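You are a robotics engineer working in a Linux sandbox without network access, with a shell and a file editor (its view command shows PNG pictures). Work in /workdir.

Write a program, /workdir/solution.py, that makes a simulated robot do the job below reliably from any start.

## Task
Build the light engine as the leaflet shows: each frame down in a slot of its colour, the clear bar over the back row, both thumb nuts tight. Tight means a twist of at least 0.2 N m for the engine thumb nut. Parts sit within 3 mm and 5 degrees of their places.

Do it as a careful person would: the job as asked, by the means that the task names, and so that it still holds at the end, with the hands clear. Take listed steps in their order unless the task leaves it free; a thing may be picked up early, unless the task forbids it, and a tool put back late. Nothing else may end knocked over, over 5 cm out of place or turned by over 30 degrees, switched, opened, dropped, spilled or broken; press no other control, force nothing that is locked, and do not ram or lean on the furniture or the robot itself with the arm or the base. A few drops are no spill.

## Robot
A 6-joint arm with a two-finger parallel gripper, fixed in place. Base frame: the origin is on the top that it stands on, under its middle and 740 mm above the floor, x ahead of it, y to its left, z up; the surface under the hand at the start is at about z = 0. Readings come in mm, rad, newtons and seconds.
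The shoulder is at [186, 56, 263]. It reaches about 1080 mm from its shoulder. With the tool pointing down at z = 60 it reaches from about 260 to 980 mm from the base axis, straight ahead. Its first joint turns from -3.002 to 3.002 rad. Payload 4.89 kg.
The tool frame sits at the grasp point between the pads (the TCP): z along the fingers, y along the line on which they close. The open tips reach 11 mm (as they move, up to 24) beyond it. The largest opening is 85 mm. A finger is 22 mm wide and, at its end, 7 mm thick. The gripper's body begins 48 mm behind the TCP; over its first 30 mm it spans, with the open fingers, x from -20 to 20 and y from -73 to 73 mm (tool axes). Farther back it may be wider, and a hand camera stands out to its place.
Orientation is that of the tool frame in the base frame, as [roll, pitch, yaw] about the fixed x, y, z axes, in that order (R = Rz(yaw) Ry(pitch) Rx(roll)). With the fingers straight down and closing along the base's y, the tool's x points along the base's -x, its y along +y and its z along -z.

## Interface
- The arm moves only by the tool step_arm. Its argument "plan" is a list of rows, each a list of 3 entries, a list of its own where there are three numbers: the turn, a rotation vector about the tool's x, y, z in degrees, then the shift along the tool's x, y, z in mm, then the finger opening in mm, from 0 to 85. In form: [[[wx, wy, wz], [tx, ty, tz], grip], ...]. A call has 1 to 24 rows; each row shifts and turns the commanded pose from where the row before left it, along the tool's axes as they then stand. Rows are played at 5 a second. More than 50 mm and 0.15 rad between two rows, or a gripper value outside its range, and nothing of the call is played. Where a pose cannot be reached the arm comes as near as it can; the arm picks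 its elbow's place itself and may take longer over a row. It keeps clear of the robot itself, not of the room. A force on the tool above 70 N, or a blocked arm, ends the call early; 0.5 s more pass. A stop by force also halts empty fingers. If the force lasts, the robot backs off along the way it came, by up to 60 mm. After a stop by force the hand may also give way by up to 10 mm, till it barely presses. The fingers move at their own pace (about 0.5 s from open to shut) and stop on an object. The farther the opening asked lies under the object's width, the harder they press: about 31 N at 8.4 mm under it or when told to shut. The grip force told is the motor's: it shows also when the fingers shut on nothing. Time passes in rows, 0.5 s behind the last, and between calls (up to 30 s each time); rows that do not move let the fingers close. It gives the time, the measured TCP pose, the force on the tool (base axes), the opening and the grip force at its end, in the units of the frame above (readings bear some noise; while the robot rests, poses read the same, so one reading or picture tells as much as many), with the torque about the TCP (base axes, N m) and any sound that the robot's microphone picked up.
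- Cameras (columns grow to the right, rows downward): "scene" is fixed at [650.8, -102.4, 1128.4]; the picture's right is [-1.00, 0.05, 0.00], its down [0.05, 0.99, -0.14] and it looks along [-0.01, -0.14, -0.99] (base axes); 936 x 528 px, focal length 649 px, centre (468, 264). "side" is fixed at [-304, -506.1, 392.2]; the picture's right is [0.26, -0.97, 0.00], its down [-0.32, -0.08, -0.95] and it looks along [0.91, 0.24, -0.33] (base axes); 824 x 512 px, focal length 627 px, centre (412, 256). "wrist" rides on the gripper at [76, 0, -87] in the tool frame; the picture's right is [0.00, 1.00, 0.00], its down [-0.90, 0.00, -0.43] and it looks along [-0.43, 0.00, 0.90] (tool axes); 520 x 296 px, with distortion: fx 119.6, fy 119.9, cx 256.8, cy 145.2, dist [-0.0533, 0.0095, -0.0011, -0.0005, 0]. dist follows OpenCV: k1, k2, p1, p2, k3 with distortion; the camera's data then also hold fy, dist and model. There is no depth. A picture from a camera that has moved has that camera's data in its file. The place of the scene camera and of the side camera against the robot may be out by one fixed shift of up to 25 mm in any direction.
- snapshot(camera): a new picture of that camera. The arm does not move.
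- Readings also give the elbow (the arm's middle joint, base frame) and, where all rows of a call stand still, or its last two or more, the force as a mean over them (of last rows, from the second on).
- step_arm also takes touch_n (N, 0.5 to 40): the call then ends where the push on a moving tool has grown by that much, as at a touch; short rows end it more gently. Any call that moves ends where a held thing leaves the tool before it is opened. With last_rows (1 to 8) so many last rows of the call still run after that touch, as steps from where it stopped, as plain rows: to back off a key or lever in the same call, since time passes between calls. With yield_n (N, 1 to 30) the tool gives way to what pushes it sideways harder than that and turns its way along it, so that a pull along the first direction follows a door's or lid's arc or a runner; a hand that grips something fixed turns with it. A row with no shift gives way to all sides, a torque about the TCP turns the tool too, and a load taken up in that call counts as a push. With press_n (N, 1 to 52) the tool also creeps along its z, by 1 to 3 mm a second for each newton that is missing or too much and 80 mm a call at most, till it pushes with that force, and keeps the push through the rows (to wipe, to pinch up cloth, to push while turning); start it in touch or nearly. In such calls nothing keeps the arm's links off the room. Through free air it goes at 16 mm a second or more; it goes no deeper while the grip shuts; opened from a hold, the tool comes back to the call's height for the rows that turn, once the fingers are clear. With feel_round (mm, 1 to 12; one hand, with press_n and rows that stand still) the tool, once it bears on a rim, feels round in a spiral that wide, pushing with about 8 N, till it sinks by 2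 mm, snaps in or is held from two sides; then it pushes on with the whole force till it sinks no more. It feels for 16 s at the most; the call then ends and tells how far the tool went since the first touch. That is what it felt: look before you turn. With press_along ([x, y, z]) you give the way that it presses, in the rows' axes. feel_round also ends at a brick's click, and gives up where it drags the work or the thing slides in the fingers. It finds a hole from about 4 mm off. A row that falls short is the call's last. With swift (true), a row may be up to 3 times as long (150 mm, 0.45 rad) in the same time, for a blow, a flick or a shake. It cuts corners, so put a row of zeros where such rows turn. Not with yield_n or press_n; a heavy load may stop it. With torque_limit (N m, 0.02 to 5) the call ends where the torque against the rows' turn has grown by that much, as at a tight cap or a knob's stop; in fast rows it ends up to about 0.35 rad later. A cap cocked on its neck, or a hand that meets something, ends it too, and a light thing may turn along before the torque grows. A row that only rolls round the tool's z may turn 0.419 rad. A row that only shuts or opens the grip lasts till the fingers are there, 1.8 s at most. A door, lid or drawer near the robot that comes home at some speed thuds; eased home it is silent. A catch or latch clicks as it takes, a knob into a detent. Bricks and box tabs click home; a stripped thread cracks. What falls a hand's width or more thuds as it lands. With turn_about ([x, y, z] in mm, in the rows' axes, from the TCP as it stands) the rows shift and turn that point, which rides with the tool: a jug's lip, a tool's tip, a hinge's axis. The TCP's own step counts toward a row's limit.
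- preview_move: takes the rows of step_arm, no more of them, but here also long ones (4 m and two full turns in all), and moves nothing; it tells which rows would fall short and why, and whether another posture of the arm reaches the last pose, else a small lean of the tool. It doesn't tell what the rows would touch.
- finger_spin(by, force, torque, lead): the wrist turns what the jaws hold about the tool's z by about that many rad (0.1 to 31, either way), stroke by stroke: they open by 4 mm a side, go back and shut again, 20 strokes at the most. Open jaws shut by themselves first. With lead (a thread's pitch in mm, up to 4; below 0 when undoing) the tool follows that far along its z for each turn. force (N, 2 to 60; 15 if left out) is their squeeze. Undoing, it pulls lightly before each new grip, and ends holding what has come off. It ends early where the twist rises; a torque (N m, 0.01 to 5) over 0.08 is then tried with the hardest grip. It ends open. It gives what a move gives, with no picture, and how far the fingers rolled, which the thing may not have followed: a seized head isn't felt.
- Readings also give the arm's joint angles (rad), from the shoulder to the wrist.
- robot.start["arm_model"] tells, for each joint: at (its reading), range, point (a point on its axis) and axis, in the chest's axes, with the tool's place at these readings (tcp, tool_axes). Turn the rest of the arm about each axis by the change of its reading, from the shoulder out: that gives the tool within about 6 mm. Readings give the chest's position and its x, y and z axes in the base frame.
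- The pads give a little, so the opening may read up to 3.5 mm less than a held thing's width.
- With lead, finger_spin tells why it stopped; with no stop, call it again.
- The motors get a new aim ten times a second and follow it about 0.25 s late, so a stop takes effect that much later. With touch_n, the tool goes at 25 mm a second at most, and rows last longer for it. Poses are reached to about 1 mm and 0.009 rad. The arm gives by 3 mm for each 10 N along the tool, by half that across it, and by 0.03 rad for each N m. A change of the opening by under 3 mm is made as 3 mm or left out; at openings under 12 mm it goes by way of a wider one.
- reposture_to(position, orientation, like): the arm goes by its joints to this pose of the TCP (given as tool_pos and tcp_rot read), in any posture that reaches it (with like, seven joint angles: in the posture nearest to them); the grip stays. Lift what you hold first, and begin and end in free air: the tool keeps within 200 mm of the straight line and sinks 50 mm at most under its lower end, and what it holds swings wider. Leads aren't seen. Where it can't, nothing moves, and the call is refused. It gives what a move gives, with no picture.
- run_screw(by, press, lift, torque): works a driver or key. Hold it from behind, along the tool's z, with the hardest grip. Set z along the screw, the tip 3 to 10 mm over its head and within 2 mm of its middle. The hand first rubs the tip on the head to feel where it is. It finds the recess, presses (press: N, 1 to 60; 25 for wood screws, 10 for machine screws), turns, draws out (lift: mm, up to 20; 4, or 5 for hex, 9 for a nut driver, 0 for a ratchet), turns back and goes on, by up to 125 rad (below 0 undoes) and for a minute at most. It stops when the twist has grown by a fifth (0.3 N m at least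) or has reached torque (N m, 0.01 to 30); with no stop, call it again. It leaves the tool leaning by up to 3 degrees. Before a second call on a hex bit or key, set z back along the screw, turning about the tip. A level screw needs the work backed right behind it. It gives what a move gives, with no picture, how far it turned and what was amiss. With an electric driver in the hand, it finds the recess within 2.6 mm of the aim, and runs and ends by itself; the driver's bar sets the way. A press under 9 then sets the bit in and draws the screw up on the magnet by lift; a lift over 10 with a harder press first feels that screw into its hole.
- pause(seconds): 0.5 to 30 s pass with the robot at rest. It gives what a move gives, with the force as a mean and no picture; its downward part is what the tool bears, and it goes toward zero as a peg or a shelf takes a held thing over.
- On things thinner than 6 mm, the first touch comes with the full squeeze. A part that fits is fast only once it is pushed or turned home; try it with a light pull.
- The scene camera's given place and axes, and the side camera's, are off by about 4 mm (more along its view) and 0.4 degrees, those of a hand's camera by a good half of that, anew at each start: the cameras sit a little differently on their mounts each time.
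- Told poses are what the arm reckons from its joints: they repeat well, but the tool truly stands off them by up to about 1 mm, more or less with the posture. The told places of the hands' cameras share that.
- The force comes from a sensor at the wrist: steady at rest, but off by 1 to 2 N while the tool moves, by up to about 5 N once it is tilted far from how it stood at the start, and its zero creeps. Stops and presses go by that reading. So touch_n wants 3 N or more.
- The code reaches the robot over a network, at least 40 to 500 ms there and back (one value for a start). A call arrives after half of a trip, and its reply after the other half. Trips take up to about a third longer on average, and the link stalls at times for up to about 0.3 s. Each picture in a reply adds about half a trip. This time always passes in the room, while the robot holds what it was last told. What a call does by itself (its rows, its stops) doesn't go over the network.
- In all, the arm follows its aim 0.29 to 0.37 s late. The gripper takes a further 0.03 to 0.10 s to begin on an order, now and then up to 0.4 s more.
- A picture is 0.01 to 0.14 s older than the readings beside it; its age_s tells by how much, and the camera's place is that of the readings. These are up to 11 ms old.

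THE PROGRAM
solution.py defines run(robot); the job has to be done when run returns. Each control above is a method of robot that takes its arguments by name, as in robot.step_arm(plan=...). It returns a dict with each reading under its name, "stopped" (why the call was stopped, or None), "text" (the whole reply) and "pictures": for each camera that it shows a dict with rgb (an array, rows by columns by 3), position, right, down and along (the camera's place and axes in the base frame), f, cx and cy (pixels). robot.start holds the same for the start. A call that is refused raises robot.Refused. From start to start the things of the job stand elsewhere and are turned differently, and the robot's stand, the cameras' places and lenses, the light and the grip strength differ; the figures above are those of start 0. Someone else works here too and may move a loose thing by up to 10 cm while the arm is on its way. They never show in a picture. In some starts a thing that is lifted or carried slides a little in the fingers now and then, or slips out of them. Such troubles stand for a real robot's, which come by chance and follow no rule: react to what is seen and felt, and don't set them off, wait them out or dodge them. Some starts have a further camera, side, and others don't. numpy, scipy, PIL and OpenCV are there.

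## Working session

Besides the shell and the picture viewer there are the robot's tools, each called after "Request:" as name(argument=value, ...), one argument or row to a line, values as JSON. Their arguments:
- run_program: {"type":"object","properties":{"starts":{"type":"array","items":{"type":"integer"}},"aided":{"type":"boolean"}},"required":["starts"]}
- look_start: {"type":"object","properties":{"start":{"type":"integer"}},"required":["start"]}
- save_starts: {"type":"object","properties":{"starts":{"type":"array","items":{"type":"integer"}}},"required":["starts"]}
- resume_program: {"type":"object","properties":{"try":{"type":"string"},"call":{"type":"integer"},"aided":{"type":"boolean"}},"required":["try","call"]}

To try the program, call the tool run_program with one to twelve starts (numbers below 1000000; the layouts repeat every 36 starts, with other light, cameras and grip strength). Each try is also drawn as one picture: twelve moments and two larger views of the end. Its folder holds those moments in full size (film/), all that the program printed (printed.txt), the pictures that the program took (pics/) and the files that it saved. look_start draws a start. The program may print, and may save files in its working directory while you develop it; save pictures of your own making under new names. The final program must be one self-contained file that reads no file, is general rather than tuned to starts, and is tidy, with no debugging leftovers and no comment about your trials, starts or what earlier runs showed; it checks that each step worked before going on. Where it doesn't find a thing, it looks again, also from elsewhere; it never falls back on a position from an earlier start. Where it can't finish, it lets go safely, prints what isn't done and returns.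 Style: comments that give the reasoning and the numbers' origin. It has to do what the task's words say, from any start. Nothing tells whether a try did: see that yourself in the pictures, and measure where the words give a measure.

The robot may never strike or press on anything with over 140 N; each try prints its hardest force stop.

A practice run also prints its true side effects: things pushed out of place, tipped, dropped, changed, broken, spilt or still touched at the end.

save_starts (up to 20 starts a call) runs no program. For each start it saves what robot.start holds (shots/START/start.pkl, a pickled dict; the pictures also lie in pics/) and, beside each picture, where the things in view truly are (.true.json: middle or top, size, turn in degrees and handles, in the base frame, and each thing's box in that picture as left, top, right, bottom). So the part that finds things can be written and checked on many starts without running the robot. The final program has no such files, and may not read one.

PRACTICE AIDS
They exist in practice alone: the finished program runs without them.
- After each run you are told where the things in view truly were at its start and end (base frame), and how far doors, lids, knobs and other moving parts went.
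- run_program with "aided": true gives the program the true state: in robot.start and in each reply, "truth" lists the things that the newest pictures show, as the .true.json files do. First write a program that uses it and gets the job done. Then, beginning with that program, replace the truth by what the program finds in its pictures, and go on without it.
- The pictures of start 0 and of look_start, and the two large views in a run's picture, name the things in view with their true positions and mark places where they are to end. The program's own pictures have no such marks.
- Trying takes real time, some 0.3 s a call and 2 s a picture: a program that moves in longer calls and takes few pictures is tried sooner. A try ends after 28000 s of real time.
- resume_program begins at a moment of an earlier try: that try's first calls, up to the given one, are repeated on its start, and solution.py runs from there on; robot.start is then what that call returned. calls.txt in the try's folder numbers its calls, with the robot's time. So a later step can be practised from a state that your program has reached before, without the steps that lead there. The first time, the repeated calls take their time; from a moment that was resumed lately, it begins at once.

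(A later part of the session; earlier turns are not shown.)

```bash
cd /workdir && cat src/arm.py src/models.py
```

```text
from vision import *


def tool_pose(reply):
    return pose(reply['tool_pos'], Rotation.from_euler('xyz', reply['tcp_rot']).as_matrix())


def hand(p, yaw, tilt=0.0):
    """Tool pose at p, fingers down, camera towards yaw; a positive tilt swings the fingers towards the camera."""
    return pose(p, rot_z(yaw) @ np.diag([1.0, -1.0, -1.0]) @ rot([0, np.radians(tilt), 0]))


class Kinematics:
    def __init__(self, start):
        model = start['arm_model']
        keep = [0, 1, 3, 4, 5, 6]
        point, axis = np.array(model['point'])[keep], np.array(model['axis'])[keep]
        self.range = np.array(model['range'])[keep]
        self.base = point[0] + np.round(start['chest position'])
        self.upper, self.fore = (np.linalg.norm(np.cross(point[k + 1] - point[k], axis[1])) for k in (1, 2))
        self.beside = (point[4] - point[0]) @ axis[1]
        self.ahead = (point[4] - point[5]) @ axis[4]
        self.hand = (model['tcp'] - point[4]) @ axis[5]

    def to_wrist(self, T):
        x, z = T[:3, 0], T[:3, 2]
        w = T[:3, 3] - self.hand * z - self.base
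        far = max(np.hypot(w[0], w[1]), self.beside + 1)
        swing = np.arctan2(w[1], w[0]) - np.arcsin(self.beside / far)
        x, z = (rot([0, 0, -swing]) @ np.c_[x, z]).T
        pitch = np.arctan2(-z[0], -z[2])
        home = np.array([-np.cos(pitch), 0, np.sin(pitch)])
        roll = np.arctan2(np.cross(home, x) @ z, home @ x)
        return np.array([swing, np.sqrt(far ** 2 - self.beside ** 2), w[2], pitch, -np.arcsin(z[1]), roll])

    def from_wrist(self, w):
        swing, out, up, pitch, lean, roll = w
        S = rot([0, 0, swing])
        R = S @ rot([0, pitch, 0]) @ rot([-lean, 0, 0]) @ np.diag([-1.0, 1.0, -1.0]) @ rot([0, 0, roll])
        return pose(self.base + S @ [out, self.beside, up] + self.hand * R[:, 2], R)

    def joints(self, T):
        swing, out, up, pitch, lean, roll = self.to_wrist(T)
        out, up = out - self.ahead * np.cos(pitch), up + self.ahead * np.sin(pitch)
        bend = np.arccos(np.clip((out ** 2 + up ** 2 - self.upper ** 2 - self.fore ** 2) / (2 * self.upper * self.fore), -1, 1))
        lift = np.arctan2(out, up) - np.arctan2(self.fore * np.sin(bend), self.upper + self.fore * np.cos(bend))
        return np.array([swing, lift, bend, lift + bend - pitch, lean + np.pi / 2, roll])

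    def forward(self, q):
        pitch = q[1] + q[2] - q[3]
        out = self.upper * np.sin(q[1]) + self.fore * np.sin(q[1] + q[2]) + self.ahead * np.cos(pitch)
        up = self.upper * np.cos(q[1]) + self.fore * np.cos(q[1] + q[2]) - self.ahead * np.sin(pitch)
        return self.from_wrist([q[0], out, up, pitch, q[4] - np.pi / 2, q[5]])

    def links(self, T):
        """The arm as rods (end, end, radius) when the tool is at T; the radii are read from pictures of it."""
        swing, lift, bend = self.joints(T)[:3]
        _, out, up = self.to_wrist(T)[:3]
        elbow = self.upper * np.array([np.sin(lift), 0, np.cos(lift)])
        wrist = elbow + self.fore * np.array([np.sin(lift + bend), 0, np.cos(lift + bend)])
        centre, y = np.array([out, self.beside, up]), np.array([0, 1.0, 0])
        knee, z = wrist + self.beside * y, rot([0, 0, -swing]) @ T[:3, 2]
        rods = [(0 * y, (0, 0, -160), 66), (0 * y, 160 * y, 64), (138 * y, elbow + 138 * y, 60), (elbow + 160 * y, elbow, 62),
                (elbow + 7 * y, wrist + 7 * y, 45), (wrist - 15 * y, knee, 43), (knee + 0.2 * (knee - centre), centre, 43),
                (centre - 20 * z, centre + 100 * z, 43)]
        turn = pose(self.base, rot([0, 0, swing]))
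        return [(apply(turn, a), apply(turn, b), r) for a, b, r in rods]

    def reaches(self, T, spare=0.1):
        q = self.joints(T)
        return bool(0.25 < q[2] < 2.74 and np.all(q > self.range[:, 0] + spare) and np.all(q < self.range[:, 1] - spare))

    def way(self, A, B, step=45.0, turn=0.14):
        a, b = self.to_wrist(A), self.to_wrist(B)
        n = 1
        while True:
            poses = [self.from_wrist(a + (b - a) * k / n) for k in range(n + 1)]
            steps = np.array([offset(P, Q) for P, Q in zip(poses, poses[1:])]).reshape(n, 2, 3)
            need = (np.linalg.norm(steps, axis=2) / [step, turn]).max()
            if need <= 1:
                return poses[1:]
            n = max(n + 1, int(n * need))


class Arm:
    def __init__(self, robot):
        self.robot, self.kin = robot, Kinematics(robot.start)
        self.opening = 85.0
        self.read(robot.start)

    def read(self, reply):
        self.reply, self.T = reply, tool_pose(reply)
        self.width, self.force = reply['width'], np.array(reply.get('mean force', reply['ft_force']), float)
        return reply

    def rows(self, poses):
        steps = [offset(A, B) for A, B in zip([self.T] + poses, poses)]
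        return [[np.degrees(d[3:]).tolist(), d[:3].tolist(), float(self.opening)] for d in steps]

    def play(self, poses, **options):
        return self.read(self.robot.step_arm(plan=self.rows(poses), **options))['stopped']

    def go(self, goal, step=45.0, **options):
        while True:
            poses = self.kin.way(self.T, goal, step)
            stopped = self.play(poses[:24], **options)
            if stopped or len(poses) <= 24:
                return stopped

    def shift(self, d, step=45.0, **options):
        n = int(np.ceil(np.linalg.norm(d) / step + 1e-6))
        return self.play([pose(np.multiply(d, k / n)) @ self.T for k in range(1, n + 1)], **options)

    def is_at(self, T, within):
        d = offset(self.T, T)
        return np.linalg.norm(d[:3]) < within and np.linalg.norm(d[3:]) < within / 100

    def grip(self, opening):
        self.opening = opening
        self.play([self.T])

    def trim(self, goal, **options):
        for _ in range(3):
            miss = goal[:3, 3] - self.T[:3, 3]
            turn = Rotation.from_matrix(goal[:3, :3] @ self.T[:3, :3].T).as_rotvec()
            miss = np.where(np.abs(miss) > (0.6, 0.6, 1.0), np.round(miss), 0)
            turn = np.where(np.abs(turn) > np.radians((0.45, 0.45, 0.3)), turn, 0)
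            if not miss.any() and not turn.any():
                break
            if self.play([pose(self.T[:3, 3] + miss, rot(turn) @ self.T[:3, :3])], **options):
                return self.reply['stopped']
        return None
from vision import *

# ---------------------------------------------------------------------------------------------
# Shapes. Sizes are in mm, measured in the hand camera's pictures, by touch and by the jaws.
# A paint that ends in "." looks alike from all sides.
# ---------------------------------------------------------------------------------------------

DECK, GUIDE_TOP, POST_TOP, STUD_TOP, POST_X, BACK_ROW = 12.0, 33.0, 52.5, 71.0, 164.0, 76.0

# The slots in the leaflet's order: colour, x, y, and the turn of the frame's width. The engine's
# x points to the right and its y to the back, as seen from the side of its name plate.
SLOTS = [('red', -86, 0, 90), ('green', -52, 34, 0), ('blue', -18, 0, 90),
         ('brown', -128, 76, 45), ('brown', -128, 0, -45), ('brown', 24, 0, 45),
         ('yellow', 24, 76, 45), ('purple', -52, 76, 45),
         ('orange', -128, 38, 0), ('orange', -90, 76, 90),
         ('teal', 60, 76, 90), ('pink', 86, 76, 90), ('white', 112, 76, 90), ('white', 138, 76, 90)]
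PANELS = ('red', 'green', 'blue')    # these frames carry a ribbon on top
POCKETS = [flat(0, y, 6) for y in range(-108, 109, 36)]
ALONG_Y = rot([-np.pi / 2, 0, 0])


def channels(inner, outer, lip, gap, wall, top):
    """Two upright U-shaped guides that face each other along x."""
    z, solids = (DECK, top), []
    for s in (-1, 1):
        solids.append(box('guide.', (s * inner, s * outer), (-wall, wall), z))
        solids += [box('guide.', (s * lip, s * inner), (t * gap, t * wall), z) for t in (-1, 1)]
    return solids


def engine_shape():
    solids = [box('plate', (-178, 178), (-100, 102), (0, 4)), box('deck', (-174, 174), (-30, 100), (4, DECK)),
              box('deck', (-88, -16), (-96, -30), (4, DECK)), box('label.', (28, 138), (-77.5, -47), (0, 4.2))]
    for colour, x, y, turn in SLOTS:
        mark = [box(colour + '.', (-13.8, 13.8), (-6.1, 6.1), (7, DECK + 0.1))]
        solids += placed(flat(x, y, 0, turn), channels(19, 21.3, 14.6, 3.7, 6.1, GUIDE_TOP) + mark)
    solids += placed(flat(113, 0), channels(21, 23.3, 16.7, 6.7, 9, 30))
    solids += placed(flat(-52, 0), channels(15.8, 18.4, 7.7, 15.8, 18.4, 20))
    solids += placed(flat(-52, -36), channels(27, 29.6, 23.3, 3.5, 6.2, GUIDE_TOP))
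    for x in (-POST_X, POST_X):
        solids += [disc('guide.', x, BACK_ROW, (DECK, POST_TOP), 15), disc('stud', x, BACK_ROW, (POST_TOP, STUD_TOP), 5)]
    return solids


def rack_shape():
    solids = [box('rack', (-26, 26), (-126.5, 126.5), (0, 6))]
    solids += [box('wall', (s * 19.7, s * 22.2), (-126.5, 126.5), (6, 19)) for s in (-1, 1)]
    ends = [-126.5] + [P[1, 3] + s * 4.2 for P in POCKETS for s in (-1, 1)] + [126.5]
    return solids + [box('block', (-19.7, 19.7), ends[k:k + 2], (6, 18)) for k in range(0, 16, 2)]


def frame_shape(colour):
    solids = [box(colour, (-18, 18), (-3, 3), z) for z in ((1.3, 5.5), (30.5, 40))] + [box(colour, (-17, 17), (-2, 2), (0, 1.3))]
    solids += [box(colour, (s * 14, s * 18), (-3, 3), (5.5, 30.5)) for s in (-1, 1)]
    solids.append(box('pane.', (-14, 14), (-1.5, 1.5), (5.5, 30.5)))
    if colour in PANELS:
        solids.append(box('ribbon', (-9.5, 9.5), (-1, 1), (40, 50)))
    return solids


def lens_shape():
    rings = [((7.4, 25), 31.7), ((-7, 7.4), 36.5), ((-20, -7), 40.9), ((-31, -20), 39)]
    barrel = [disc('black.', 0, 0, y, diameter) for y, diameter in rings]
    return [box('flange', (-26, 26), (25, 31), (0, 48))] + placed(pose((0, 0, 24), ALONG_Y), barrel)


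def fan_shape():
    label = placed(pose((0, 0, 20), ALONG_Y), [disc('label.', 0, 0, (-6.1, 0), 14)])
    return [box('black', (-20, 20), (-6, 6), (0, 40))] + label


def prism_shape():
    return [box('base', (-15, 15), (-15, 15), (1.5, 6)), box('base', (-14, 14), (-14, 14), (0, 1.5)),
            box('glass', (-14.3, 14.3), (-14.3, 14.3), (6, 33)), box('cap', (-14.6, 14.6), (-14.6, 14.6), (33, 34.4))]


def bar_shape():
    holes = [disc('hole.', x, 0, (0, 3.1), 6) for x in (-POST_X, POST_X)]
    return [box('clear', (-178, 178), (-19.4, 19.4), (0, 3)), box('handle', (-34.5, 34.5), (-7.5, 7.5), (3, 21))] + holes


def nut_shape():
    return [disc('brass', 0, 0, (9.5, 20), 25.6), disc('brass', 0, 0, (0, 9.5), 13), disc('hole.', 0, 0, (-0.1, 20.1), 5.4)]


def leaflet_shape():
    """A board 306 mm high that leans back at 60 degrees from its foot, which runs along x."""
    lean = pose(R=rot([np.radians(60), 0, 0]))
    return placed(lean, [box('paper', (-212.5, 212.5), (0, 306), (-4, 0))]) + [box('easel', (-150, 150), (20, 190), (0, 10))]


def stand_shape():
    """The robot's plate with the drum under it and its mast, in the base frame."""
    return [box('stand', (-118, 158), (-215, 125), (60, 102)), disc('stand', 10, 0, (0, 60), 280), disc('stand', -82, -173, (100, 1300), 60)]


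def tip(opening):
    """How far the finger tips reach beyond the TCP: they swing on links 57 mm long."""
    return -32.7 + np.sqrt(57 ** 2 - (opening / 2 - 6) ** 2)


def strut(a, b, thick, wide):
    """A link of the gripper between two points (y, z) of the tool frame."""
    (y, z), (dy, dz) = np.add(a, b) / 2, np.subtract(b, a)
    return Solid('hand', pose((0, y, z), rot([np.arctan2(dz, dy), 0, 0])), (wide, np.hypot(dy, dz) + thick, thick))


def hand_shape(opening, shut=None):
    """The hand in the tool frame, the two pads first; with shut, the pads fill their way to that opening."""
    shut = opening if shut is None else shut
    y, z = opening / 2, tip(opening)
    solids = [box('hand', (-11, 11), (s * shut / 2, s * (y + 7.5)), (z - 38, tip(shut))) for s in (-1, 1)]
    for s in (-1, 1):
        knuckle, heel = (s * (y + 6.7), z - 44.3), (s * (y + 24.6), z - 50.8)
        solids += [strut((s * (y + 6), z - 19), (s * (y + 14), z - 42), 10, 15), strut(knuckle, heel, 12, 27),
                   strut((s * 12.7, -77), knuckle, 12, 39), strut((s * (58 + y / 7), -62 - y * 0.55), heel, 15, 27)]
    return solids + [box('hand', (-31, 31), (-42, 42), (-145, -63)), box('hand', (30, 97), (-18, 18), (-120, -83)),
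                     box('hand', (-64, -30), (-25, 25), (-125, -82))]


# ---------------------------------------------------------------------------------------------
# Kinds of part, and the ways in which the jaws can hold them.
# ---------------------------------------------------------------------------------------------

def turned(axis, count):
    return [pose(R=rot(np.multiply(axis, 2 * np.pi * k / count))) for k in range(count)]


def rectangle(x, z):
    """Points 1 mm apart, so that their count is an area."""
    return np.array([(a, b) for a in np.arange(x[0] + 0.5, x[1]) for b in np.arange(z[0] + 0.5, z[1])])


class Pinch:
    """Two parallel faces of a part. T puts its y along the closing line, midway between them; the pads
    may bear on the points `bear` (x, z) and stay off `spare`. `area` (mm2) makes a sure hold, and
    `cost` ranks the pinches of one part."""

    def __init__(self, T, width, bear, area, cost=0.0, spare=None):
        self.T, self.width, self.bear, self.area, self.cost, self.spare = T, width, bear, area, cost, spare


class Kind:
    """`turns` leave the part looking the same; `entry` is how deep it goes into its seat."""

    def __init__(self, name, solids, turns, entry, pinches):
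        self.name, self.solids, self.turns, self.entry, self.pinches = name, solids, turns, entry, pinches
        self.hull = np.concatenate([outline(s) for s in solids])
        self.centre = (self.hull.min(0) + self.hull.max(0)) / 2
        self.radius = np.linalg.norm(self.hull - self.centre, axis=1).max()

    def lying(self, R, x, y):
        """The pose in which the part, turned by R, rests on the table with its middle over (x, y)."""
        middle = R @ self.centre
        return pose((x - middle[0], y - middle[1], -(self.hull @ R[2]).min()), R)


ACROSS, UPRIGHT = rot_z(90), rot([np.pi / 2, 0, 0])
HALF_TURN = turned((0, 0, 1), 2)
# The six faces that a part can lie on, upright first and upside down last.
RESTS = [np.eye(3)] + [rot(np.multiply(axis, np.pi / 2)) for axis in ((1, 0, 0), (-1, 0, 0), (0, 1, 0), (0, -1, 0), (2, 0, 0))]


def frame_kind(colour):
    # The pads stay off the pane. Held by its edges, a frame shows its face to the hand camera.
    window = rectangle((-13, 13), (6, 30))
    faces = np.r_[rectangle((-18, 18), (31, 40)), rectangle((-18, 18), (0, 5))]
    pinches = [Pinch(pose(R=ACROSS), 36, rectangle((-3, 3), (0, 40)), 72),
               Pinch(pose(), 6, faces, 190, 0.5, window)]
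    if colour not in PANELS:
        pinches.append(Pinch(pose((0, 0, 20), UPRIGHT), 40, rectangle((-18, 18), (-3, 3)), 72, 0.6))
    return Kind(colour, frame_shape(colour), HALF_TURN, GUIDE_TOP - DECK, pinches)


def lens_kind():
    flange = rectangle((-26, 26), (0, 48))
    flange = flange[np.hypot(flange[:, 0], flange[:, 1] - 24) > 17]
    rim = rectangle((-3, 3), (-24, 24))
    return Kind('lens', lens_shape(), [pose()], GUIDE_TOP - DECK,
                [Pinch(pose((0, 0, 24), ACROSS), 40, rectangle((-20, 7), (-7, 3)), 220),
                 Pinch(pose((0, 28, 0)), 6, flange, 170, 1.0),
                 Pinch(pose((0, 28, 24), ACROSS), 52, rim, 90, 1.5),
                 Pinch(pose((0, 0, 24), rot([0, np.pi / 2, 0]) @ ACROSS), 40, rectangle((-20, 7), (-7, 7)), 220, 0.5)])


def fan_kind():
    hub = pose((0, 0, 20))
    return Kind('fan', fan_shape(), [hub @ S @ inv(hub) for S in turned((0, 1, 0), 4)], 30 - DECK,
                [Pinch(pose(R=ACROSS), 40, rectangle((-6, 6), (0, 40)), 140),
                 Pinch(pose(), 12, rectangle((-20, 20), (0, 40)), 250, 0.3),
                 Pinch(pose((0, 0, 20), UPRIGHT), 40, rectangle((-20, 20), (-6, 6)), 140, 0.3)])


def prism_kind():
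    return Kind('prism', prism_shape(), turned((0, 0, 1), 4), 20 - DECK,
                [Pinch(pose(), 30, rectangle((-15, 15), (0, 34)), 260),
                 Pinch(pose((0, 0, 17), UPRIGHT), 34, rectangle((-15, 15), (-15, 15)), 260, 0.5)])


def bar_kind():
    return Kind('bar', bar_shape(), HALF_TURN, STUD_TOP - POST_TOP, [Pinch(pose(), 14, rectangle((-35, 35), (5, 22)), 330)])


def nut_kind():
    # It slips 8 mm over the stud's plain end before the thread takes it.
    return Kind('nut', nut_shape(), turned((0, 0, 1), 12), 8.0, [Pinch(pose(), 25, rectangle((-4, 4), (8, 20)), 85)])
```

```bash
cd /workdir && cat src/world.py src/sight.py
```

```text
from models import *

# ---------------------------------------------------------------------------------------------
# What is known to stand where, and how near the robot comes to it.
# ---------------------------------------------------------------------------------------------

class Thing:
    def __init__(self, name, solids, T=None):
        self.name, self.solids, self.T = name, solids, T


class Part(Thing):
    """A loose part; T is None while it isn't known where it lies, and while it is in the hand."""

    def __init__(self, kind):
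        super().__init__(kind.name, kind.solids)
        self.kind = kind
        self.rack = None        # the rack that it still stands in
        self.tumbled = False    # it has fallen or been knocked, and may lie any way up
        self.fitted = False

    def middle(self):
        return apply(self.T, self.kind.centre)


class World:
    def __init__(self):
        self.engine, self.leaflet = Thing('engine', engine_shape()), Thing('leaflet', leaflet_shape())
        self.stand = Thing('stand', stand_shape(), pose())
        self.racks = [Thing('rack', rack_shape()) for _ in range(2)]
        frames, nut = {colour: frame_kind(colour) for colour, *_ in SLOTS}, nut_kind()
        # Each kind with its seat in the engine's frame, in the leaflet's order. The lens has its
        # flange in the guides at y = -36; a nut first rests 6 turns of 1 mm above the bar.
        self.steps = ([(prism_kind(), flat(-52, 0, DECK))] + [(frames[c], flat(x, y, DECK, turn)) for c, x, y, turn in SLOTS]
                      + [(fan_kind(), flat(113, 0, DECK)), (lens_kind(), flat(-52, -64, DECK)), (bar_kind(), flat(0, BACK_ROW, POST_TOP))]
                      + [(nut, flat(x, BACK_ROW, STUD_TOP - nut.entry)) for x in (-POST_X, POST_X)])
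        self.parts = [Part(kind) for kind, _ in self.steps]
        self.bench = np.zeros((0, 2), np.float32)    # outline of the table top, as far as it has been seen

    def things(self, but=()):
        return [t for t in [self.engine, self.leaflet, self.stand] + self.racks + self.parts if t.T is not None and t not in but]

    def bodies(self, but=()):
        return [(t.T, t.solids) for t in self.things(but)]

    def near_engine(self, X):
        """The table reaches no farther from the engine, which is bolted to it."""
        local = apply(inv(self.engine.T), X)
        return (np.abs(local[..., 0]) < 690) & (np.abs(local[..., 1] + 40) < 430)

    def widen_bench(self, X):
        self.bench = cv2.convexHull(np.r_[self.bench, X[:, :2]].astype(np.float32))[:, 0]

    def on_bench(self, X, margin=0.0):
        inside = np.ones(np.shape(X)[:-1], bool)
        corners = cv2.approxPolyDP(self.bench, 5, True)[:, 0]
        for a, (dx, dy) in zip(corners, np.roll(corners, -1, 0) - corners):
            inside &= dx * (X[..., 1] - a[1]) - dy * (X[..., 0] - a[0]) > margin * np.hypot(dx, dy)
        return inside


class Boxes:
    """Solids as arrays, for measuring gaps; a round one counts as the box that holds it."""

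    def __init__(self, bodies):
        self.T = np.array([T @ s.T for T, solids in bodies for s in solids])
        self.half = np.array([s.half for _, solids in bodies for s in solids])

    def distances(self, points):
        """From each point to each box."""
        local = np.einsum('pnk,nkj->pnj', points[:, None] - self.T[:, :3, 3], self.T[:, :3, :3])
        return np.linalg.norm(np.maximum(np.abs(local) - self.half, 0), axis=2)

    def gaps(self, other, T, far=30.0):
        """For each of the other boxes, moved by T, the gap to the nearest of these (separating axes), `far` at most."""
        B = T @ other.T
        j, i = np.nonzero(self.distances(B[:, :3, 3]) < np.linalg.norm(other.half, axis=1)[:, None] + far)
        gaps = np.full(len(B), far)
        if len(i):
            a, b = self.T[i, :3, :3].transpose(0, 2, 1), B[j, :3, :3].transpose(0, 2, 1)
            axes = np.concatenate([a, b, np.cross(a[:, :, None], b[:, None]).reshape(-1, 9, 3)], 1)
            apart = np.abs(axes @ (B[j, :3, 3] - self.T[i, :3, 3])[..., None])
            apart -= np.abs(axes @ a.transpose(0, 2, 1)) @ self.half[i, :, None] + np.abs(axes @ b.transpose(0, 2, 1)) @ other.half[j, :, None]
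            length = np.linalg.norm(axes, axis=2)
            np.minimum.at(gaps, j, np.where(length > 0.01, apart[..., 0] / np.maximum(length, 0.01), -1e3).max(1))
        return gaps

    def heights(self, T):
        """The lowest point of each box, moved by T."""
        B = T @ self.T
        return B[:, 2, 3] - (np.abs(B[:, 2, :3]) * self.half).sum(1)
from world import *

# ---------------------------------------------------------------------------------------------
# Finding things in pictures.
# ---------------------------------------------------------------------------------------------

# Colours as they look once a picture is balanced so that the table has its own.
PAINT = {name: np.array(rgb, np.float32) for name, rgb in {
    'table': (150, 175, 152), 'plate': (140, 140, 146), 'deck': (98, 98, 101), 'label': (185, 185, 178),
    'guide': (28, 29, 28), 'stud': (120, 120, 120), 'red': (150, 42, 42), 'green': (48, 105, 58), 'blue': (48, 68, 135),
    'brown': (80, 60, 54), 'yellow': (195, 160, 55), 'purple': (95, 55, 140), 'orange': (195, 100, 45),
    'teal': (55, 135, 138), 'pink': (190, 115, 145), 'white': (190, 190, 188)}.items()}
TABLE = PAINT['table']
FRAME_COLOURS = tuple(sorted({colour for colour, *_ in SLOTS}))


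def whole(view):
    return 0, 0, view.w, view.h


def ground(view, z=0.0):
    """Where the ray of each pixel meets the height z; far away for rays that don't point down."""
    x, y = view.rays(1)
    d = np.dstack([x, y, np.ones_like(x)]) @ view.T[:3, :3].T
    return view.T[:3, 3] + d * ((z - view.T[2, 3]) / np.minimum(d[..., 2:], -1e-3))


def off_colour(image, colour, dim, bright):
    """How far pixels are from a colour that may be lit more or less brightly."""
    light = (image * colour).sum(-1) / np.maximum((colour * colour).sum(-1), 1.0)
    return np.linalg.norm(image - np.clip(light, dim, bright)[..., None] * colour, axis=-1)


def balance(view, world):
    """Evens out colour cast, exposure and uneven light, by the table's colour round each pixel, and
    adds the bare table that shows to what is known of its extent."""
    floor = ground(view)
    bare = world.near_engine(floor) & (view.valid > 0) & (render(view, world.bodies(), whole(view), 1)[0] == 0)
    soft = blur(view.rgb, 0.7)
    tone = np.median(soft[bare], axis=0)
    weight = (bare & (off_colour(soft, tone, 0.75, 1.3) < 8)).astype(np.float32)
    local = (smooth(soft * weight[..., None], 24) + 0.01 * tone) / (smooth(weight, 24)[..., None] + 0.01)
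    view.rgb = view.rgb * TABLE / local
    world.widen_bench(floor[cv2.erode(weight, np.ones((9, 9), np.uint8)) > 0])
    view.bench = world.on_bench(floor)


def strange(view, bodies):
    """For each pixel, from 0 to 1: it shows something that is neither the table nor one of the bodies."""
    label, _, faces, _ = render(view, bodies, whole(view), 1)
    image, weight = blur(view.rgb, 0.6), view.valid + 1e-3
    for _ in range(2):
        sums = np.stack([np.bincount(label.ravel(), (image[..., c] * weight).ravel(), len(faces)) for c in range(3)], 1)
        colours = (sums / (np.bincount(label.ravel(), weight.ravel(), len(faces))[:, None] + 1e-6)).astype(np.float32)
        colours[0] = TABLE
        weight = view.valid / (1 + ((image - colours[label]) ** 2).sum(2) / 30 ** 2) + 1e-3
    # The table's hue is true to 2 levels and shadows take up to a quarter of its light; painted
    # and shiny things vary more.
    bare = cv2.erode((label == 0).astype(np.uint8), np.ones((3, 3), np.uint8)) > 0
    expected = blur(colours[label], 1.0)
    odd = np.where(bare, off_colour(image, expected, 0.72, 1.2) / 5 - 1, off_colour(image, expected, 0.65, 1.5) / 10 - 1.2)
    return np.clip(odd, 0, 1), label


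def likeness(view, paint):
    """For each pixel, from 0 to 1: its colour could be that paint's."""
    image = blur(view.rgb, 0.6)
    brass = np.clip((image[..., 0] - image[..., 2]) / (image[..., 0] + 20) * 6 - 1, 0, 1) * (image[..., 0] > 0.9 * image[..., 1])
    black = np.clip((95 - image.max(2)) / 20, 0, 1)
    if paint in FRAME_COLOURS:
        return np.clip(2 - off_colour(image, PAINT[paint], 0.4, 1.5) / (6 + 0.04 * image.sum(2)), 0, 1)
    return {'brass': brass, 'black': black, 'flange': 1 - black}.get(paint, 1 - brass)


class Evidence:
    """What a view shows beyond the known bodies. Unless the thing sought may lie anywhere, only the bare table counts."""

    def __init__(self, view, bodies, anywhere=False):
        self.view, self.known = view, {}
        self.odd, label = strange(view, bodies)
        self.bare = cv2.erode((label == 0).astype(np.uint8), np.ones((3, 3), np.uint8)) > 0
        self.counts = view.valid * (view.bench | (label > 0) if anywhere else view.bench & self.bare)

    def marks(self, paint):
        """+1 where a thing of that paint shows, -1 where it surely isn't, 0 where nothing can be told."""
        if paint not in self.known:
            like = likeness(self.view, paint)
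            self.known[paint] = (self.odd * like - np.where(self.bare, 1 - self.odd * (1 + like) / 2, (1 - self.odd) * (1 - like))) * self.counts
        return self.known[paint]

    def strike(self, T, solids):
        """A thing has been found here, so these pixels tell nothing more."""
        covered = (render(self.view, [(T, solids)], whole(self.view), 1)[0] > 0).astype(np.uint8)
        self.counts, self.known = self.counts * (1 - cv2.dilate(covered, np.ones((3, 3), np.uint8))), {}


class Silhouette:
    """Compares a shape's outline, paint by paint, with the evidence of one or more views."""

    def __init__(self, solids, evidence):
        solids = [s for s in solids if s.paint not in ('pane.', 'label.', 'ribbon', 'easel')]
        names = [s.paint.strip('.') if s.paint.strip('.') in FRAME_COLOURS + ('brass', 'black', 'flange') else 'grey' for s in solids]
        paints = sorted(set(names))
        shapes = [outline(s) for s in solids]
        self.points, self.ends = np.concatenate(shapes), np.cumsum([len(s) for s in shapes])[:-1]
        self.middles, self.codes = np.array([s.T[:3, 3] for s in solids]), [paints.index(n) + 1 for n in names]
        self.centre = (self.points.min(0) + self.points.max(0)) / 2
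        self.views = [e.view for e in evidence]
        self.marks = [np.array([np.max([e.marks(p) for p in paints], 0)] + [e.marks(p) for p in paints]) for e in evidence]

    def draw(self, T, margin):
        """For each view: which pixels the shape covers, and the marks there (outside it, those of any of its paints)."""
        for view, marks in zip(self.views, self.marks):
            uv = view.project(apply(T, self.points))
            x0, y0 = np.clip(uv.min(0) - margin, 0, (view.w - 1, view.h - 1)).astype(int)
            x1, y1 = np.clip(uv.max(0) + margin + 2, (x0 + 1, y0 + 1), (view.w, view.h)).astype(int)
            mask = np.zeros((y1 - y0, x1 - x0), np.uint8)
            shapes = np.split(np.round(8 * (uv - (x0, y0))).astype(np.int32), self.ends)
            for k in np.argsort(-np.linalg.norm(apply(T, self.middles) - view.T[:3, 3], axis=1)):
                cv2.fillConvexPoly(mask, cv2.convexHull(shapes[k]), self.codes[k], shift=3)
            yield mask > 0, np.choose(mask, marks[:, y0:y1, x0:x1])

    def gain(self, T):
        return sum(float(marks[inside].sum()) for inside, marks in self.draw(T, 0))

    def share(self, T):
        """From 0 to 1: the outline is filled, and nothing is left over round it."""
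        good = bad = 0.0
        for inside, marks in self.draw(T, 6):
            far, near = (cv2.dilate(inside.astype(np.uint8), np.ones((k, k), np.uint8)) for k in (11, 3))
            good += np.maximum(marks[inside], 0).sum()
            bad += (0.5 - np.minimum(marks[inside], 0.5)).sum() / 1.5 + np.maximum(marks[far > near], 0).sum()
        return good / (good + bad + 5)

    def climb(self, T, steps, rounds=3):
        """Moves T uphill by ever smaller steps: shifts (mm) along the base axes and turns (degrees) about them."""
        best, moves = self.gain(T), np.diag(steps)[np.flatnonzero(steps)]
        for _ in range(rounds):
            for _ in range(12):
                middle = apply(T, self.centre)
                tries = [pose(middle + d[:3], rot(np.radians(d[3:]))) @ pose(-middle) @ T for d in np.r_[moves, -moves]]
                gains = [self.gain(t) for t in tries]
                if max(gains) <= best:
                    break
                best, T = max(gains), tries[int(np.argmax(gains))]
            moves = moves / 2
        return T

    def patches(self, k=0):
        """The marked patches of a view: (pixel at the middle, count of pixels)."""
        _, _, stats, middles = cv2.connectedComponentsWithStats((self.marks[k][0] > 0.3).astype(np.uint8))
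        return [(m, s[cv2.CC_STAT_AREA]) for m, s in zip(middles[1:], stats[1:]) if s[cv2.CC_STAT_AREA] >= 20]

    def standing(self, pixel, yaws):
        """The upright pose on the table, near a pixel of the first view, whose outline fits best: (share, pose)."""
        middle = ray_point(self.views[0], pixel, self.centre[2])
        tries = sorted((pose(middle, rot_z(yaw)) @ pose(-self.centre) for yaw in yaws), key=self.gain)[-3:]
        step = max(4.0, np.ptp(self.points, axis=0).max() / 25)
        T = max((self.climb(T, (step, step, 0, 0, 0, 8)) for T in tries), key=self.gain)
        return self.share(T), T


def fit(views, others, solids, T, spread, pivot=None, softs=(1.5, 1, 0.5, 0, 0), margin=8):
    """Moves a body from T until its drawing matches the views. `spread` is how far it may be off (mm and
    degrees) along and about the axes of `pivot`. Gives the pose and the last Match of each view."""
    start = pose(T[:3, 3]) if pivot is None else pivot
    shape, P = placed(inv(start) @ T, solids), start
    firm = np.diag(1 / (np.maximum(spread, 1e-3) * ([1.0] * 3 + [np.pi / 180] * 3)) ** 2)
    for soften in softs:
        H, g, matches = firm.copy(), -firm @ offset(start, P), []
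        for view in views:
            window = view.window(P, shape, margin + 2 * soften)
            if min(window[2] - window[0], window[3] - window[1]) > 8:
                matches.append(Match(view, [(P, shape)] + others, window, 2 if soften > 1 else 3, soften))
                h, b = matches[-1].normal(0)
                H, g = H + h / 9, g + b / 9    # neighbouring pixels err alike, so about one in nine counts
        P = nudged(P, np.linalg.solve(H, g))
    return P @ inv(start) @ T, matches


def sample(view, X, image):
    uv = view.project(X).astype(np.float32)
    return cv2.remap(image, uv[..., 0], uv[..., 1], cv2.INTER_LINEAR)


def find_engine(view, around, reach, turns):
    """Correlates the engine's plan with the picture laid flat on the deck's height; gives (score, pose)."""
    step, half = 4.0, np.array([188, 112])
    X = np.dstack(np.meshgrid(*(np.arange(-h, h + 0.1, step / 3) for h in half), [0.0]))
    plan = np.tile(TABLE, X.shape[:2] + (1,))
    for s in sorted(engine_shape(), key=lambda s: s.T[2, 3] + s.half[2]):
        plan[np.all(np.abs(apply(inv(s.T), X)[..., :2]) < s.half[:2], axis=2)] = PAINT[s.paint.strip('.')]
    plan = blur(plan, 2)[::3, ::3]
    xs, ys = (np.arange(-h - reach, h + reach + 0.1, step) for h in half)
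    X, image, found = np.dstack(np.meshgrid(xs, ys, [DECK])), blur(view.rgb, 1.0), []
    image[view.valid == 0] = image.mean((0, 1))
    for turn in turns:
        T = around @ flat(0, 0, 0, turn)
        _, score, _, (i, j) = cv2.minMaxLoc(cv2.matchTemplate(sample(view, apply(T, X), image), plan, cv2.TM_CCOEFF_NORMED))
        found.append((score, T @ flat(xs[i] + half[0], ys[j] + half[1])))
    return max(found, key=lambda f: f[0])


def ray_point(view, pixel, z):
    x, y = (r[int(round(pixel[1])), int(round(pixel[0]))] for r in view.rays(1))
    d = view.T[:3, :3] @ (x, y, 1)
    return view.T[:3, 3] + d * (z - view.T[2, 3]) / min(d[2], -1e-3)


def spot(view, world, wanted, near=None, reach=np.inf, enough=0.68):
    """Looks for things that stand upright on the bare table; the best match takes its patch, then the
    next best. Gives (share, pose) by thing."""
    evidence = Evidence(view, world.bodies(wanted))
    found, tried, left = {}, {}, list(wanted)
    while left:
        offers = []
        for thing in {t.name: t for t in reversed(left)}.values():
            solids = thing.solids + [box('grey', (-18, 18), (P[1, 3] - 3, P[1, 3] + 3), (6, 46)) for P in POCKETS if thing.name == 'rack']
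            shape = Silhouette(solids, [evidence])
            for pixel, count in shape.patches():
                key, p = (thing.name, count, *pixel), ray_point(view, pixel, 10)
                if key not in tried and (near is None or np.linalg.norm((p - near)[:2]) < reach):
                    size = next(shape.draw(flat(p[0], p[1]), 0))[0].sum()
                    if 0.3 * size < count < 25 * size:
                        tried[key] = shape.standing(pixel, range(0, {'nut': 1, 'lens': 360}.get(thing.name, 180), 15))
                if key in tried:
                    offers.append((*tried[key], thing, solids))
        share, T, thing, solids = max(offers, key=lambda offer: offer[0], default=(0, None, None, None))
        if share < enough:
            break
        found[thing] = share, T
        left.remove(thing)
        evidence.strike(T, solids)
    return found


def find_leaflet(view, world):
    """The leaflet stands on the table behind the engine; None if it doesn't show there."""
    shape = Silhouette(world.leaflet.solids, [Evidence(view, world.bodies([world.leaflet]))])
    tries = [world.engine.T @ flat(x, y, 0, yaw) for x in range(-200, 201, 50) for y in range(110, 300, 40) for yaw in (-15, 0, 15)]
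    T = shape.climb(max(tries, key=shape.gain), (24, 24, 0, 0, 0, 6), 5)
    inside, marks = next(shape.draw(T, 0))
    return T if (marks[inside] > 0).sum() > 0.6 * (marks[inside] != 0).sum() + 200 else None


def colour_of(match, body, paint):
    """The mean colour that a Match found on a body's faces of one paint, and on how many pixels."""
    faces = [k for k, face in enumerate(match.faces) if face[:2] == (body, paint)]
    area = match.area[faces].sum()
    return match.area[faces] @ match.colours[faces] / max(area, 1e-6), area


def colour_miss(colour, name):
    """How far a colour is from a paint, for its brightness."""
    return off_colour(colour, PAINT[name], 0.45, 1.5) / (20 + np.linalg.norm(colour))


def colour_name(colour):
    name = min(FRAME_COLOURS, key=lambda name: colour_miss(colour, name))
    return name, colour_miss(colour, name)


def rod(a, b, radius):
    z = (b - a) / np.linalg.norm(b - a)
    x = np.cross(z, np.eye(3)[np.argmin(np.abs(z))])
    x /= np.linalg.norm(x)
    return Solid('arm.', pose((a + b) / 2, np.c_[x, np.cross(z, x), z]), (2 * radius, 2 * radius, np.linalg.norm(b - a) + 1.6 * radius), True)


def mask_robot(view, world, kin, T, opening, grow):
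    """Leaves out the pixels that show the robot, and `grow` pixels round them."""
    robot = [(T, hand_shape(opening)), (pose(), world.stand.solids + [rod(*r) for r in kin.links(T)])]
    hidden = (render(view, robot, whole(view), 1)[0] > 0).astype(np.uint8)
    view.valid = 1.0 - cv2.dilate(hidden, cv2.getStructuringElement(cv2.MORPH_ELLIPSE, (2 * grow + 1,) * 2)).astype(np.float32)
```

```bash
cd /workdir && cat src/plan.py src/eyes.py
```

```text
from world import *

# ---------------------------------------------------------------------------------------------
# Choosing grips and routes.
# ---------------------------------------------------------------------------------------------

CRUISE = 60.0    # everything that moves keeps this height on its way: no loose part stands taller than 56 mm
LIFT = 45.0      # a part is drawn straight up by this much, out of any pocket and past its neighbours


class Grips:
    """Every way to hold a kind of part: the tool's pose G in the part's frame, the width between the
    pads, how sure the hold is (1 or more is sure) and a cost."""

    def __init__(self, kind):
        rows = []
        for pinch in kind.pinches:
            weight = apply(inv(pinch.T), kind.centre)[[0, 2]]
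            for turn in np.radians(np.arange(0, 360, 7.5)):
                axes = np.array([[np.cos(turn), np.sin(turn)], [np.sin(turn), -np.cos(turn)]])
                (a, b), (a0, b0) = axes @ pinch.bear.T, axes @ weight
                sides, depths = a0 + np.arange(-24, 25, 3.0), b.min() + np.arange(3.5, 38, 2.0)

                def under_pad(points, value=1.0):
                    a, b = axes @ points.T
                    return ((np.abs(a - sides[:, None]) < 11) * value) @ ((b < depths[:, None]) & (b > depths[:, None] - 37.5)).T

                area = under_pad(pinch.bear)
                mid_a, mid_b = (under_pad(pinch.bear, c) / np.maximum(area, 1) for c in (a, b))
                # A good hold is large, lies in the middle of the pad and near the part's own middle.
                cost = (pinch.cost + 3 * np.maximum(1 - area / pinch.area, 0) + 0.05 * np.abs(mid_a - sides[:, None])
                        + 0.03 * np.abs(mid_a - a0) + 0.01 * np.abs(mid_b - b0))
                usable = area > np.minimum(0.3 * pinch.area, 45)
                if pinch.spare is not None:
                    usable &= under_pad(pinch.spare) == 0
                frame = pinch.T @ pose(R=rot([0, np.pi - turn, 0]))
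                for i, j in zip(*np.nonzero(usable & (cost < cost.min() + 2.5))):
                    G = frame @ pose((-sides[i], 0, depths[j] - tip(pinch.width)))
                    rows += [(G @ S, pinch.width, area[i, j] / pinch.area, cost[i, j]) for S in HALF_TURN]
        self.G, self.width, self.sure, self.cost = (np.array(column) for column in zip(*rows))
        self.own = Boxes([(pose(), kind.solids)])


@functools.lru_cache(None)
def grips_of(kind):
    return Grips(kind)


@functools.lru_cache(None)
def hand_boxes(opening, shut=None):
    return Boxes([(pose(), hand_shape(opening, shut))])


def tilt_of(T):
    """Degrees between the fingers and straight down."""
    return np.degrees(np.arccos(np.clip(-T[..., 2, 2], -1, 1)))


class Stance:
    """The hand round a part: tool pose, the opening with which it comes and goes, and a cost."""

    def __init__(self, T, opening, cost):
        self.T, self.opening, self.cost = T, opening, cost


class Move:
    """One transfer: the grip G and its width, where it is taken and where it is let go."""

    def __init__(self, G, width, pick, place, final):
        self.G, self.width, self.pick, self.place, self.final = G, width, pick, place, final


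class Planner:
    def __init__(self, world, kin):
        self.world, self.kin = world, kin
        self.barred = []    # tool poses that the robot has declined or where the hand met something

    def obstacles(self, but=()):
        return Boxes(self.world.bodies(but))

    def arm_is_clear(self, T, obstacles):
        """The links beyond the shoulder keep 15 mm from the table and from all that stands on it."""
        balls = np.array([np.r_[a + (b - a) * f, r] for a, b, r in self.kin.links(T)[3:] for f in np.linspace(0, 1, 7)])
        return min((obstacles.distances(balls[:, :3]).min(1) - balls[:, 3]).min(), (balls[:, 2] - balls[:, 3]).min()) > 15

    def is_free(self, T, body, obstacles, margin=8.0, floor=CRUISE - 4):
        return (self.kin.reaches(T) and body.heights(T).min() > floor and obstacles.gaps(body, T, margin + 1).min() > margin
                and self.arm_is_clear(T, obstacles))

    def stance(self, T, G, width, own, obstacles):
        """How the hand fits round a part with the tool at T; None if it doesn't."""
        if any(np.linalg.norm(T[:3, 3] - B[:3, 3]) < 12 and np.trace(T[:3, :3].T @ B[:3, :3]) > 2.99 for B in self.barred):
            return None
        if not (self.kin.reaches(T) and self.kin.reaches(lifted(T, LIFT))):
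            return None
        best = None
        for slack in (6, 10, 14):
            hand = hand_boxes(width + slack, width)
            # The table's height is known better than the places of the things on it.
            gap = min(obstacles.gaps(hand, T, 6).min(), 2 * hand.heights(T).min() + 0.5)
            if gap < 1.5 or own.gaps(hand_boxes(width + slack, width + 2), G, 3).min() < 0.3:
                break
            cost = 0.06 * (6 - min(gap, 6)) ** 2 + 0.01 * (14 - slack) ** 2
            if best is None or cost < best.cost:
                best = Stance(T, width + slack, cost)
        if best is None or not self.arm_is_clear(T, obstacles):
            return None
        if min(obstacles.gaps(hand_boxes(best.opening), lifted(T, dz), 3).min() for dz in (20, LIFT, 80)) < 1.5:
            return None
        best.cost += lean_cost(tilt_of(T))
        return best

    def transfer(self, part, goals, now, final):
        """The best Move that takes a part from where it lies to one of the goal poses; None if there is none."""
        kind, grips, obstacles = part.kind, grips_of(part.kind), self.obstacles([part])
        ends = [np.array([T @ S for T in poses for S in kind.turns])[:, None] @ grips.G for poses in ([part.T], goals)]
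        # A seat is entered only with a fair hold and a nearly upright hand.
        limits = (68, 38 if final else 68)
        pad = np.array([[x, 0, 0, 1] for x in (-11, 11)], float)[None].repeat(len(grips.G), 0)
        pad[..., 2] = tip(grips.width)[:, None]
        bounds = [np.where((tilt_of(T) < limit) & (np.einsum('sgj,gkj->sgk', T[..., 2, :], pad).min(2) > 0.5), lean_cost(tilt_of(T)), np.inf)
                  for T, limit in zip(ends, limits)]
        bound = np.where(final & (grips.sure < 0.5), np.inf, grips.cost + bounds[0].min(0) + bounds[1].min(0))
        best, least, budget = None, np.inf, 2500
        for g in np.argsort(bound):
            if bound[g] >= least - 0.02 or budget <= 0:
                break
            options = [[T for T in poses[np.isfinite(b[:, g]), g] if self.kin.reaches(lifted(T, LIFT))] for poses, b in zip(ends, bounds)]
            if not all(options):
                continue
            budget -= len(options[0]) * (1 if best is None else 15)
            picks = [s for s in (self.stance(T, grips.G[g], grips.width[g], grips.own, obstacles) for T in options[0]) if s]
            places = picks and [s for s in (self.stance(T, grips.G[g], grips.width[g], grips.own, obstacles) for T in options[1]) if s]
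            for pick, place in itertools.product(picks, places):
                rolls = [self.kin.to_wrist(T)[5] for T in (now, pick.T, place.T)]
                cost = grips.cost[g] + pick.cost + place.cost + 0.02 * np.abs(np.diff(rolls)).sum()
                if cost < least:
                    best, least = Move(inv(part.T) @ pick.T, grips.width[g], pick, place, final), cost
        return best

    def raised(self, T, body, height):
        """T lifted until the body's lowest point has that height, and drawn towards the base if that is out of reach."""
        T = lifted(T, max(0.0, height - body.heights(T).min()))
        inward = np.r_[(self.kin.base - T[:3, 3])[:2], 0]
        tries = (pose(inward * d / np.linalg.norm(inward)) @ T for d in range(0, 200, 10))
        return next((P for P in tries if self.kin.reaches(P)), T)

    def route(self, A, B, body, obstacles):
        """The corners of the lowest clear way from A to B: up, across and down. None if there is none."""
        if all(self.is_free(T, body, obstacles) for T in self.kin.way(A, B, 12, 0.08)):
            return [B]
        for height in CRUISE + np.arange(0, 330, 15):
            a, b = self.raised(A, body, height), self.raised(B, body, height)
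            if all(self.is_free(T, body, obstacles) for T in [a] + self.kin.way(a, b, 12, 0.08)):
                return [a, b, B]
        return None


def lean_cost(tilt):
    return 0.025 * tilt + 0.0004 * tilt ** 2
from sight import *
from plan import *
from arm import *


class Failure(Exception):
    """The job can't be carried on."""


class Rig:
    """The arm with its cameras: moves along clear routes and takes pictures in true places."""

    def __init__(self, robot):
        self.robot, self.arm, self.world = robot, Arm(robot), World()
        self.kin = self.arm.kin
        self.planner = Planner(self.world, self.kin)
        self.mount = np.zeros(6)    # how the hand camera sits off its told place
        self.fixed = {}             # the true places of the fixed cameras
        self.held = self.G = None   # the part in the hand, and the tool's pose in that part's frame

    def view(self, camera='wrist'):
        view = View(self.robot.snapshot(camera=camera)['pictures'][camera])
        view.T = nudged(view.T, self.mount) if camera == 'wrist' else self.fixed.get(camera, view.T)
        mask_robot(view, self.world, self.kin, self.arm.T, self.arm.width, 2 if camera == 'wrist' else 8)
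        return view

    def body(self):
        """What rides on the wrist, in the tool frame."""
        load = [(inv(self.G), self.held.solids)] if self.held else []
        return Boxes([(pose(), hand_shape(min(self.arm.width, 85.0)))] + load)

    def travel(self, goal):
        """Goes to a pose by a clear route; False if there is none or the arm doesn't get there."""
        corners = self.planner.route(self.arm.T, goal, self.body(), self.planner.obstacles())
        for T in corners or []:
            d = offset(self.arm.T, T)
            if np.linalg.norm(d[:3]) > 1.5 or np.linalg.norm(d[3:]) > 0.015:
                if self.arm.go(T, 30.0 if self.held else 45.0) or not self.arm.is_at(T, 6):
                    return False
        return corners is not None

    def lookouts(self, point, height, yaws):
        """Free poses from which the hand camera sees a point, from the sides `yaws`; the handiest first."""
        body, obstacles, found = self.body(), self.planner.obstacles(), []
        for (k, yaw), tilt, dz in itertools.product(enumerate(yaws), (0, 20, -20, 40, -40), (0, 50, 100)):
            T = hand((point[0], point[1], 0), yaw, tilt) @ pose((0, 0, -height - dz))
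            if self.planner.is_free(T, body, obstacles, 15):
                found.append((k + abs(tilt) / 10 + dz / 40, T))
        return [T for _, T in sorted(found, key=lambda f: f[0])]

    def look(self, point, height, yaws):
        """A balanced picture of a point by the hand camera; None if no lookout can be reached."""
        for T in self.lookouts(point, height, yaws)[:3]:
            if self.travel(T):
                view = self.view()
                balance(view, self.world)
                return view
        return None

    def yaws_from(self, yaw, count):
        """Sides spread evenly from `yaw`, those nearest to the camera's present one first."""
        return sorted(yaw + np.arange(count) * 360 / count, key=lambda y: -np.cos(np.radians(y - yaw_of(self.arm.T))))


class Survey(Rig):
    """Finds out where everything stands."""

    def find_engine_in_scene(self):
        for swing in (0.0, 0.5, -1.0):
            if swing:
                self.arm.go(self.kin.from_wrist(self.kin.to_wrist(self.arm.T) + (swing, 0, 0, 0, 0, 0)))
            view = self.view('scene')
            score, T = find_engine(view, flat(*ray_point(view, view.c, 0)[:2]), 400, range(0, 360, 4))
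            if score > 0.6:
                self.world.engine.T = fit([view], [], self.world.engine.solids, T, (20, 20, 0, 0, 0, 5), softs=(3, 3, 2, 1))[0]
                return view
        raise Failure('the engine is not to be seen')

    def align(self, view):
        """Moves a fixed camera's place until its picture agrees with where the engine is."""
        engine = self.world.engine
        seen = find_engine(view, engine.T, 40, (-2, 0, 2))[1]
        seen = fit([view], [], engine.solids, seen, (20, 20, 0, 0, 0, 5), softs=(3, 2))[0]
        view.T = engine.T @ inv(seen) @ view.T
        seen = fit([view], [], engine.solids, engine.T, (20, 20, 20, 0.5, 0.5, 0.5), view.T, (2, 1, 0.5, 0.5))[0]
        view.T = engine.T @ inv(seen) @ view.T

    def calibrate(self):
        """The engine, seen from four sides, gives both its own pose and the hand camera's true place."""
        engine, views = self.world.engine, []
        for yaw in self.yaws_from(yaw_of(engine.T), 4):
            if any(self.travel(T) for T in self.lookouts(engine.T[:3, 3], 130, [yaw, yaw + 30, yaw - 30])[:3]):
                views.append(self.view())
        if len(views) < 3:
            raise Failure('the hand camera cannot be brought over the engine')
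        # The tall posts can mislead the correlation in one view, so all start from the median.
        rough = nudged(engine.T, np.median([offset(engine.T, find_engine(v, engine.T, 48, range(-4, 5, 2))[1]) for v in views], axis=0))
        engine.T, seen = fit(views, [], engine.solids, rough, (10, 10, 0, 0, 0, 3), softs=(3, 2, 1.5))[0], []
        for view in views:
            T = fit([view], [], engine.solids, engine.T, (5, 5, 3, 0.5, 0.5, 1), softs=(2, 1.5, 1))[0]
            T, (match,) = fit([view], [], engine.solids, T, (20, 20, 20, 5, 5, 5), softs=(1, 0.5, 0, 0))
            # Beyond the picture's own scatter, told tool poses are off by some 0.2 mm and 0.04 degrees.
            scatter = 9 * np.linalg.inv(match.normal()[0]) + np.diag([0.2 ** 2] * 3 + [0.0007 ** 2] * 3)
            seen.append((view.T, inv(T) @ view.T, np.linalg.cholesky(np.linalg.inv(scatter)).T))

        def misses(x):
            T = engine.T @ flat(x[6], x[7], 0, x[8])
            return np.concatenate([firm @ offset(T @ local, nudged(told, x[:6])) for told, local, firm in seen] + [x[:3] / 3, x[3:6] / 0.006])

        x = least_squares(misses, np.zeros(9), x_scale='jac', loss='cauchy', f_scale=2.0).x
        self.mount, engine.T = x[:6], engine.T @ flat(x[6], x[7], 0, x[8])
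        return self.mount * (1, 1, 1, 57, 57, 57), engine.T, np.abs(misses(x)).max()

    def note(self, view, near=None, reach=np.inf):
        """Enters the racks and upright loose parts that a view shows and that have no place yet."""
        wanted = [t for t in self.world.racks + self.world.parts if t.T is None and t.name not in FRAME_COLOURS and t is not self.held]
        for thing, (_, T) in spot(view, self.world, wanted, near, reach).items():
            thing.T = T

    def read_rack(self, rack):
        """Settles a rack's pose by the hand camera and gives the colours in its pockets."""
        solids = rack.solids + [Solid(s.paint.replace('white', str(k)), P @ s.T, 2 * s.half) for k, P in enumerate(POCKETS) for s in frame_shape('white')]
        views = []
        for yaw in self.yaws_from(yaw_of(rack.T), 2):
            view = self.look(rack.T[:3, 3], 110, [yaw + 35, yaw - 35, yaw, yaw + 70, yaw - 70])
            views += [view] if view else []
        found = spot(views[0], self.world, [rack], rack.T[:3, 3], 150, 0.5) if views else {}
        if not found:
            return None
        others = self.world.bodies([rack])
        rack.T, matches = fit(views, others, solids, found[rack][1], (10, 10, 0, 0, 0, 4), softs=(4, 3, 2, 1, 0.5, 0))
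        colours = [[colour_of(match, 0, str(k)) for match in matches] for k in range(len(POCKETS))]
        return [sum(c * area for c, area in row) / (sum(area for _, area in row) + 1e-6) for row in colours]

    def survey(self):
        world = self.world
        scene = self.find_engine_in_scene()
        self.align(scene)
        balance(scene, world)
        world.leaflet.T = find_leaflet(scene, world)
        self.calibrate()
        scene = scene
        self.align(scene)
        self.fixed['scene'] = scene.T
        balance(scene, world)
        world.leaflet.T = find_leaflet(scene, world)
        self.note(scene)
        for x, y in ((0, -250), (300, 0), (-300, 0), (400, -250), (-400, -250)):
            if all(t.T is not None for t in world.racks + world.parts if t.name not in FRAME_COLOURS):
                break
            view = self.look(apply(world.engine.T, (x, y, 0)), 200, self.yaws_from(0, 4))
            scene = self.view('scene')
            balance(scene, world)
            for v in [scene] + ([view] if view else []):
                self.note(v)
        pockets = []
        for rack in world.racks:
            colours = self.read_rack(rack)
            pockets += [(rack, P, c) for P, c in zip(POCKETS, colours)]
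        frames = [p for p in world.parts if p.name in FRAME_COLOURS]
        costs = np.array([[colour_miss(c, p.name) for p in frames] for _, _, c in pockets])
        for i, j in zip(*linear_sum_assignment(costs)):
            frames[j].rack, frames[j].T = pockets[i][0], pockets[i][0].T @ pockets[i][1]
```

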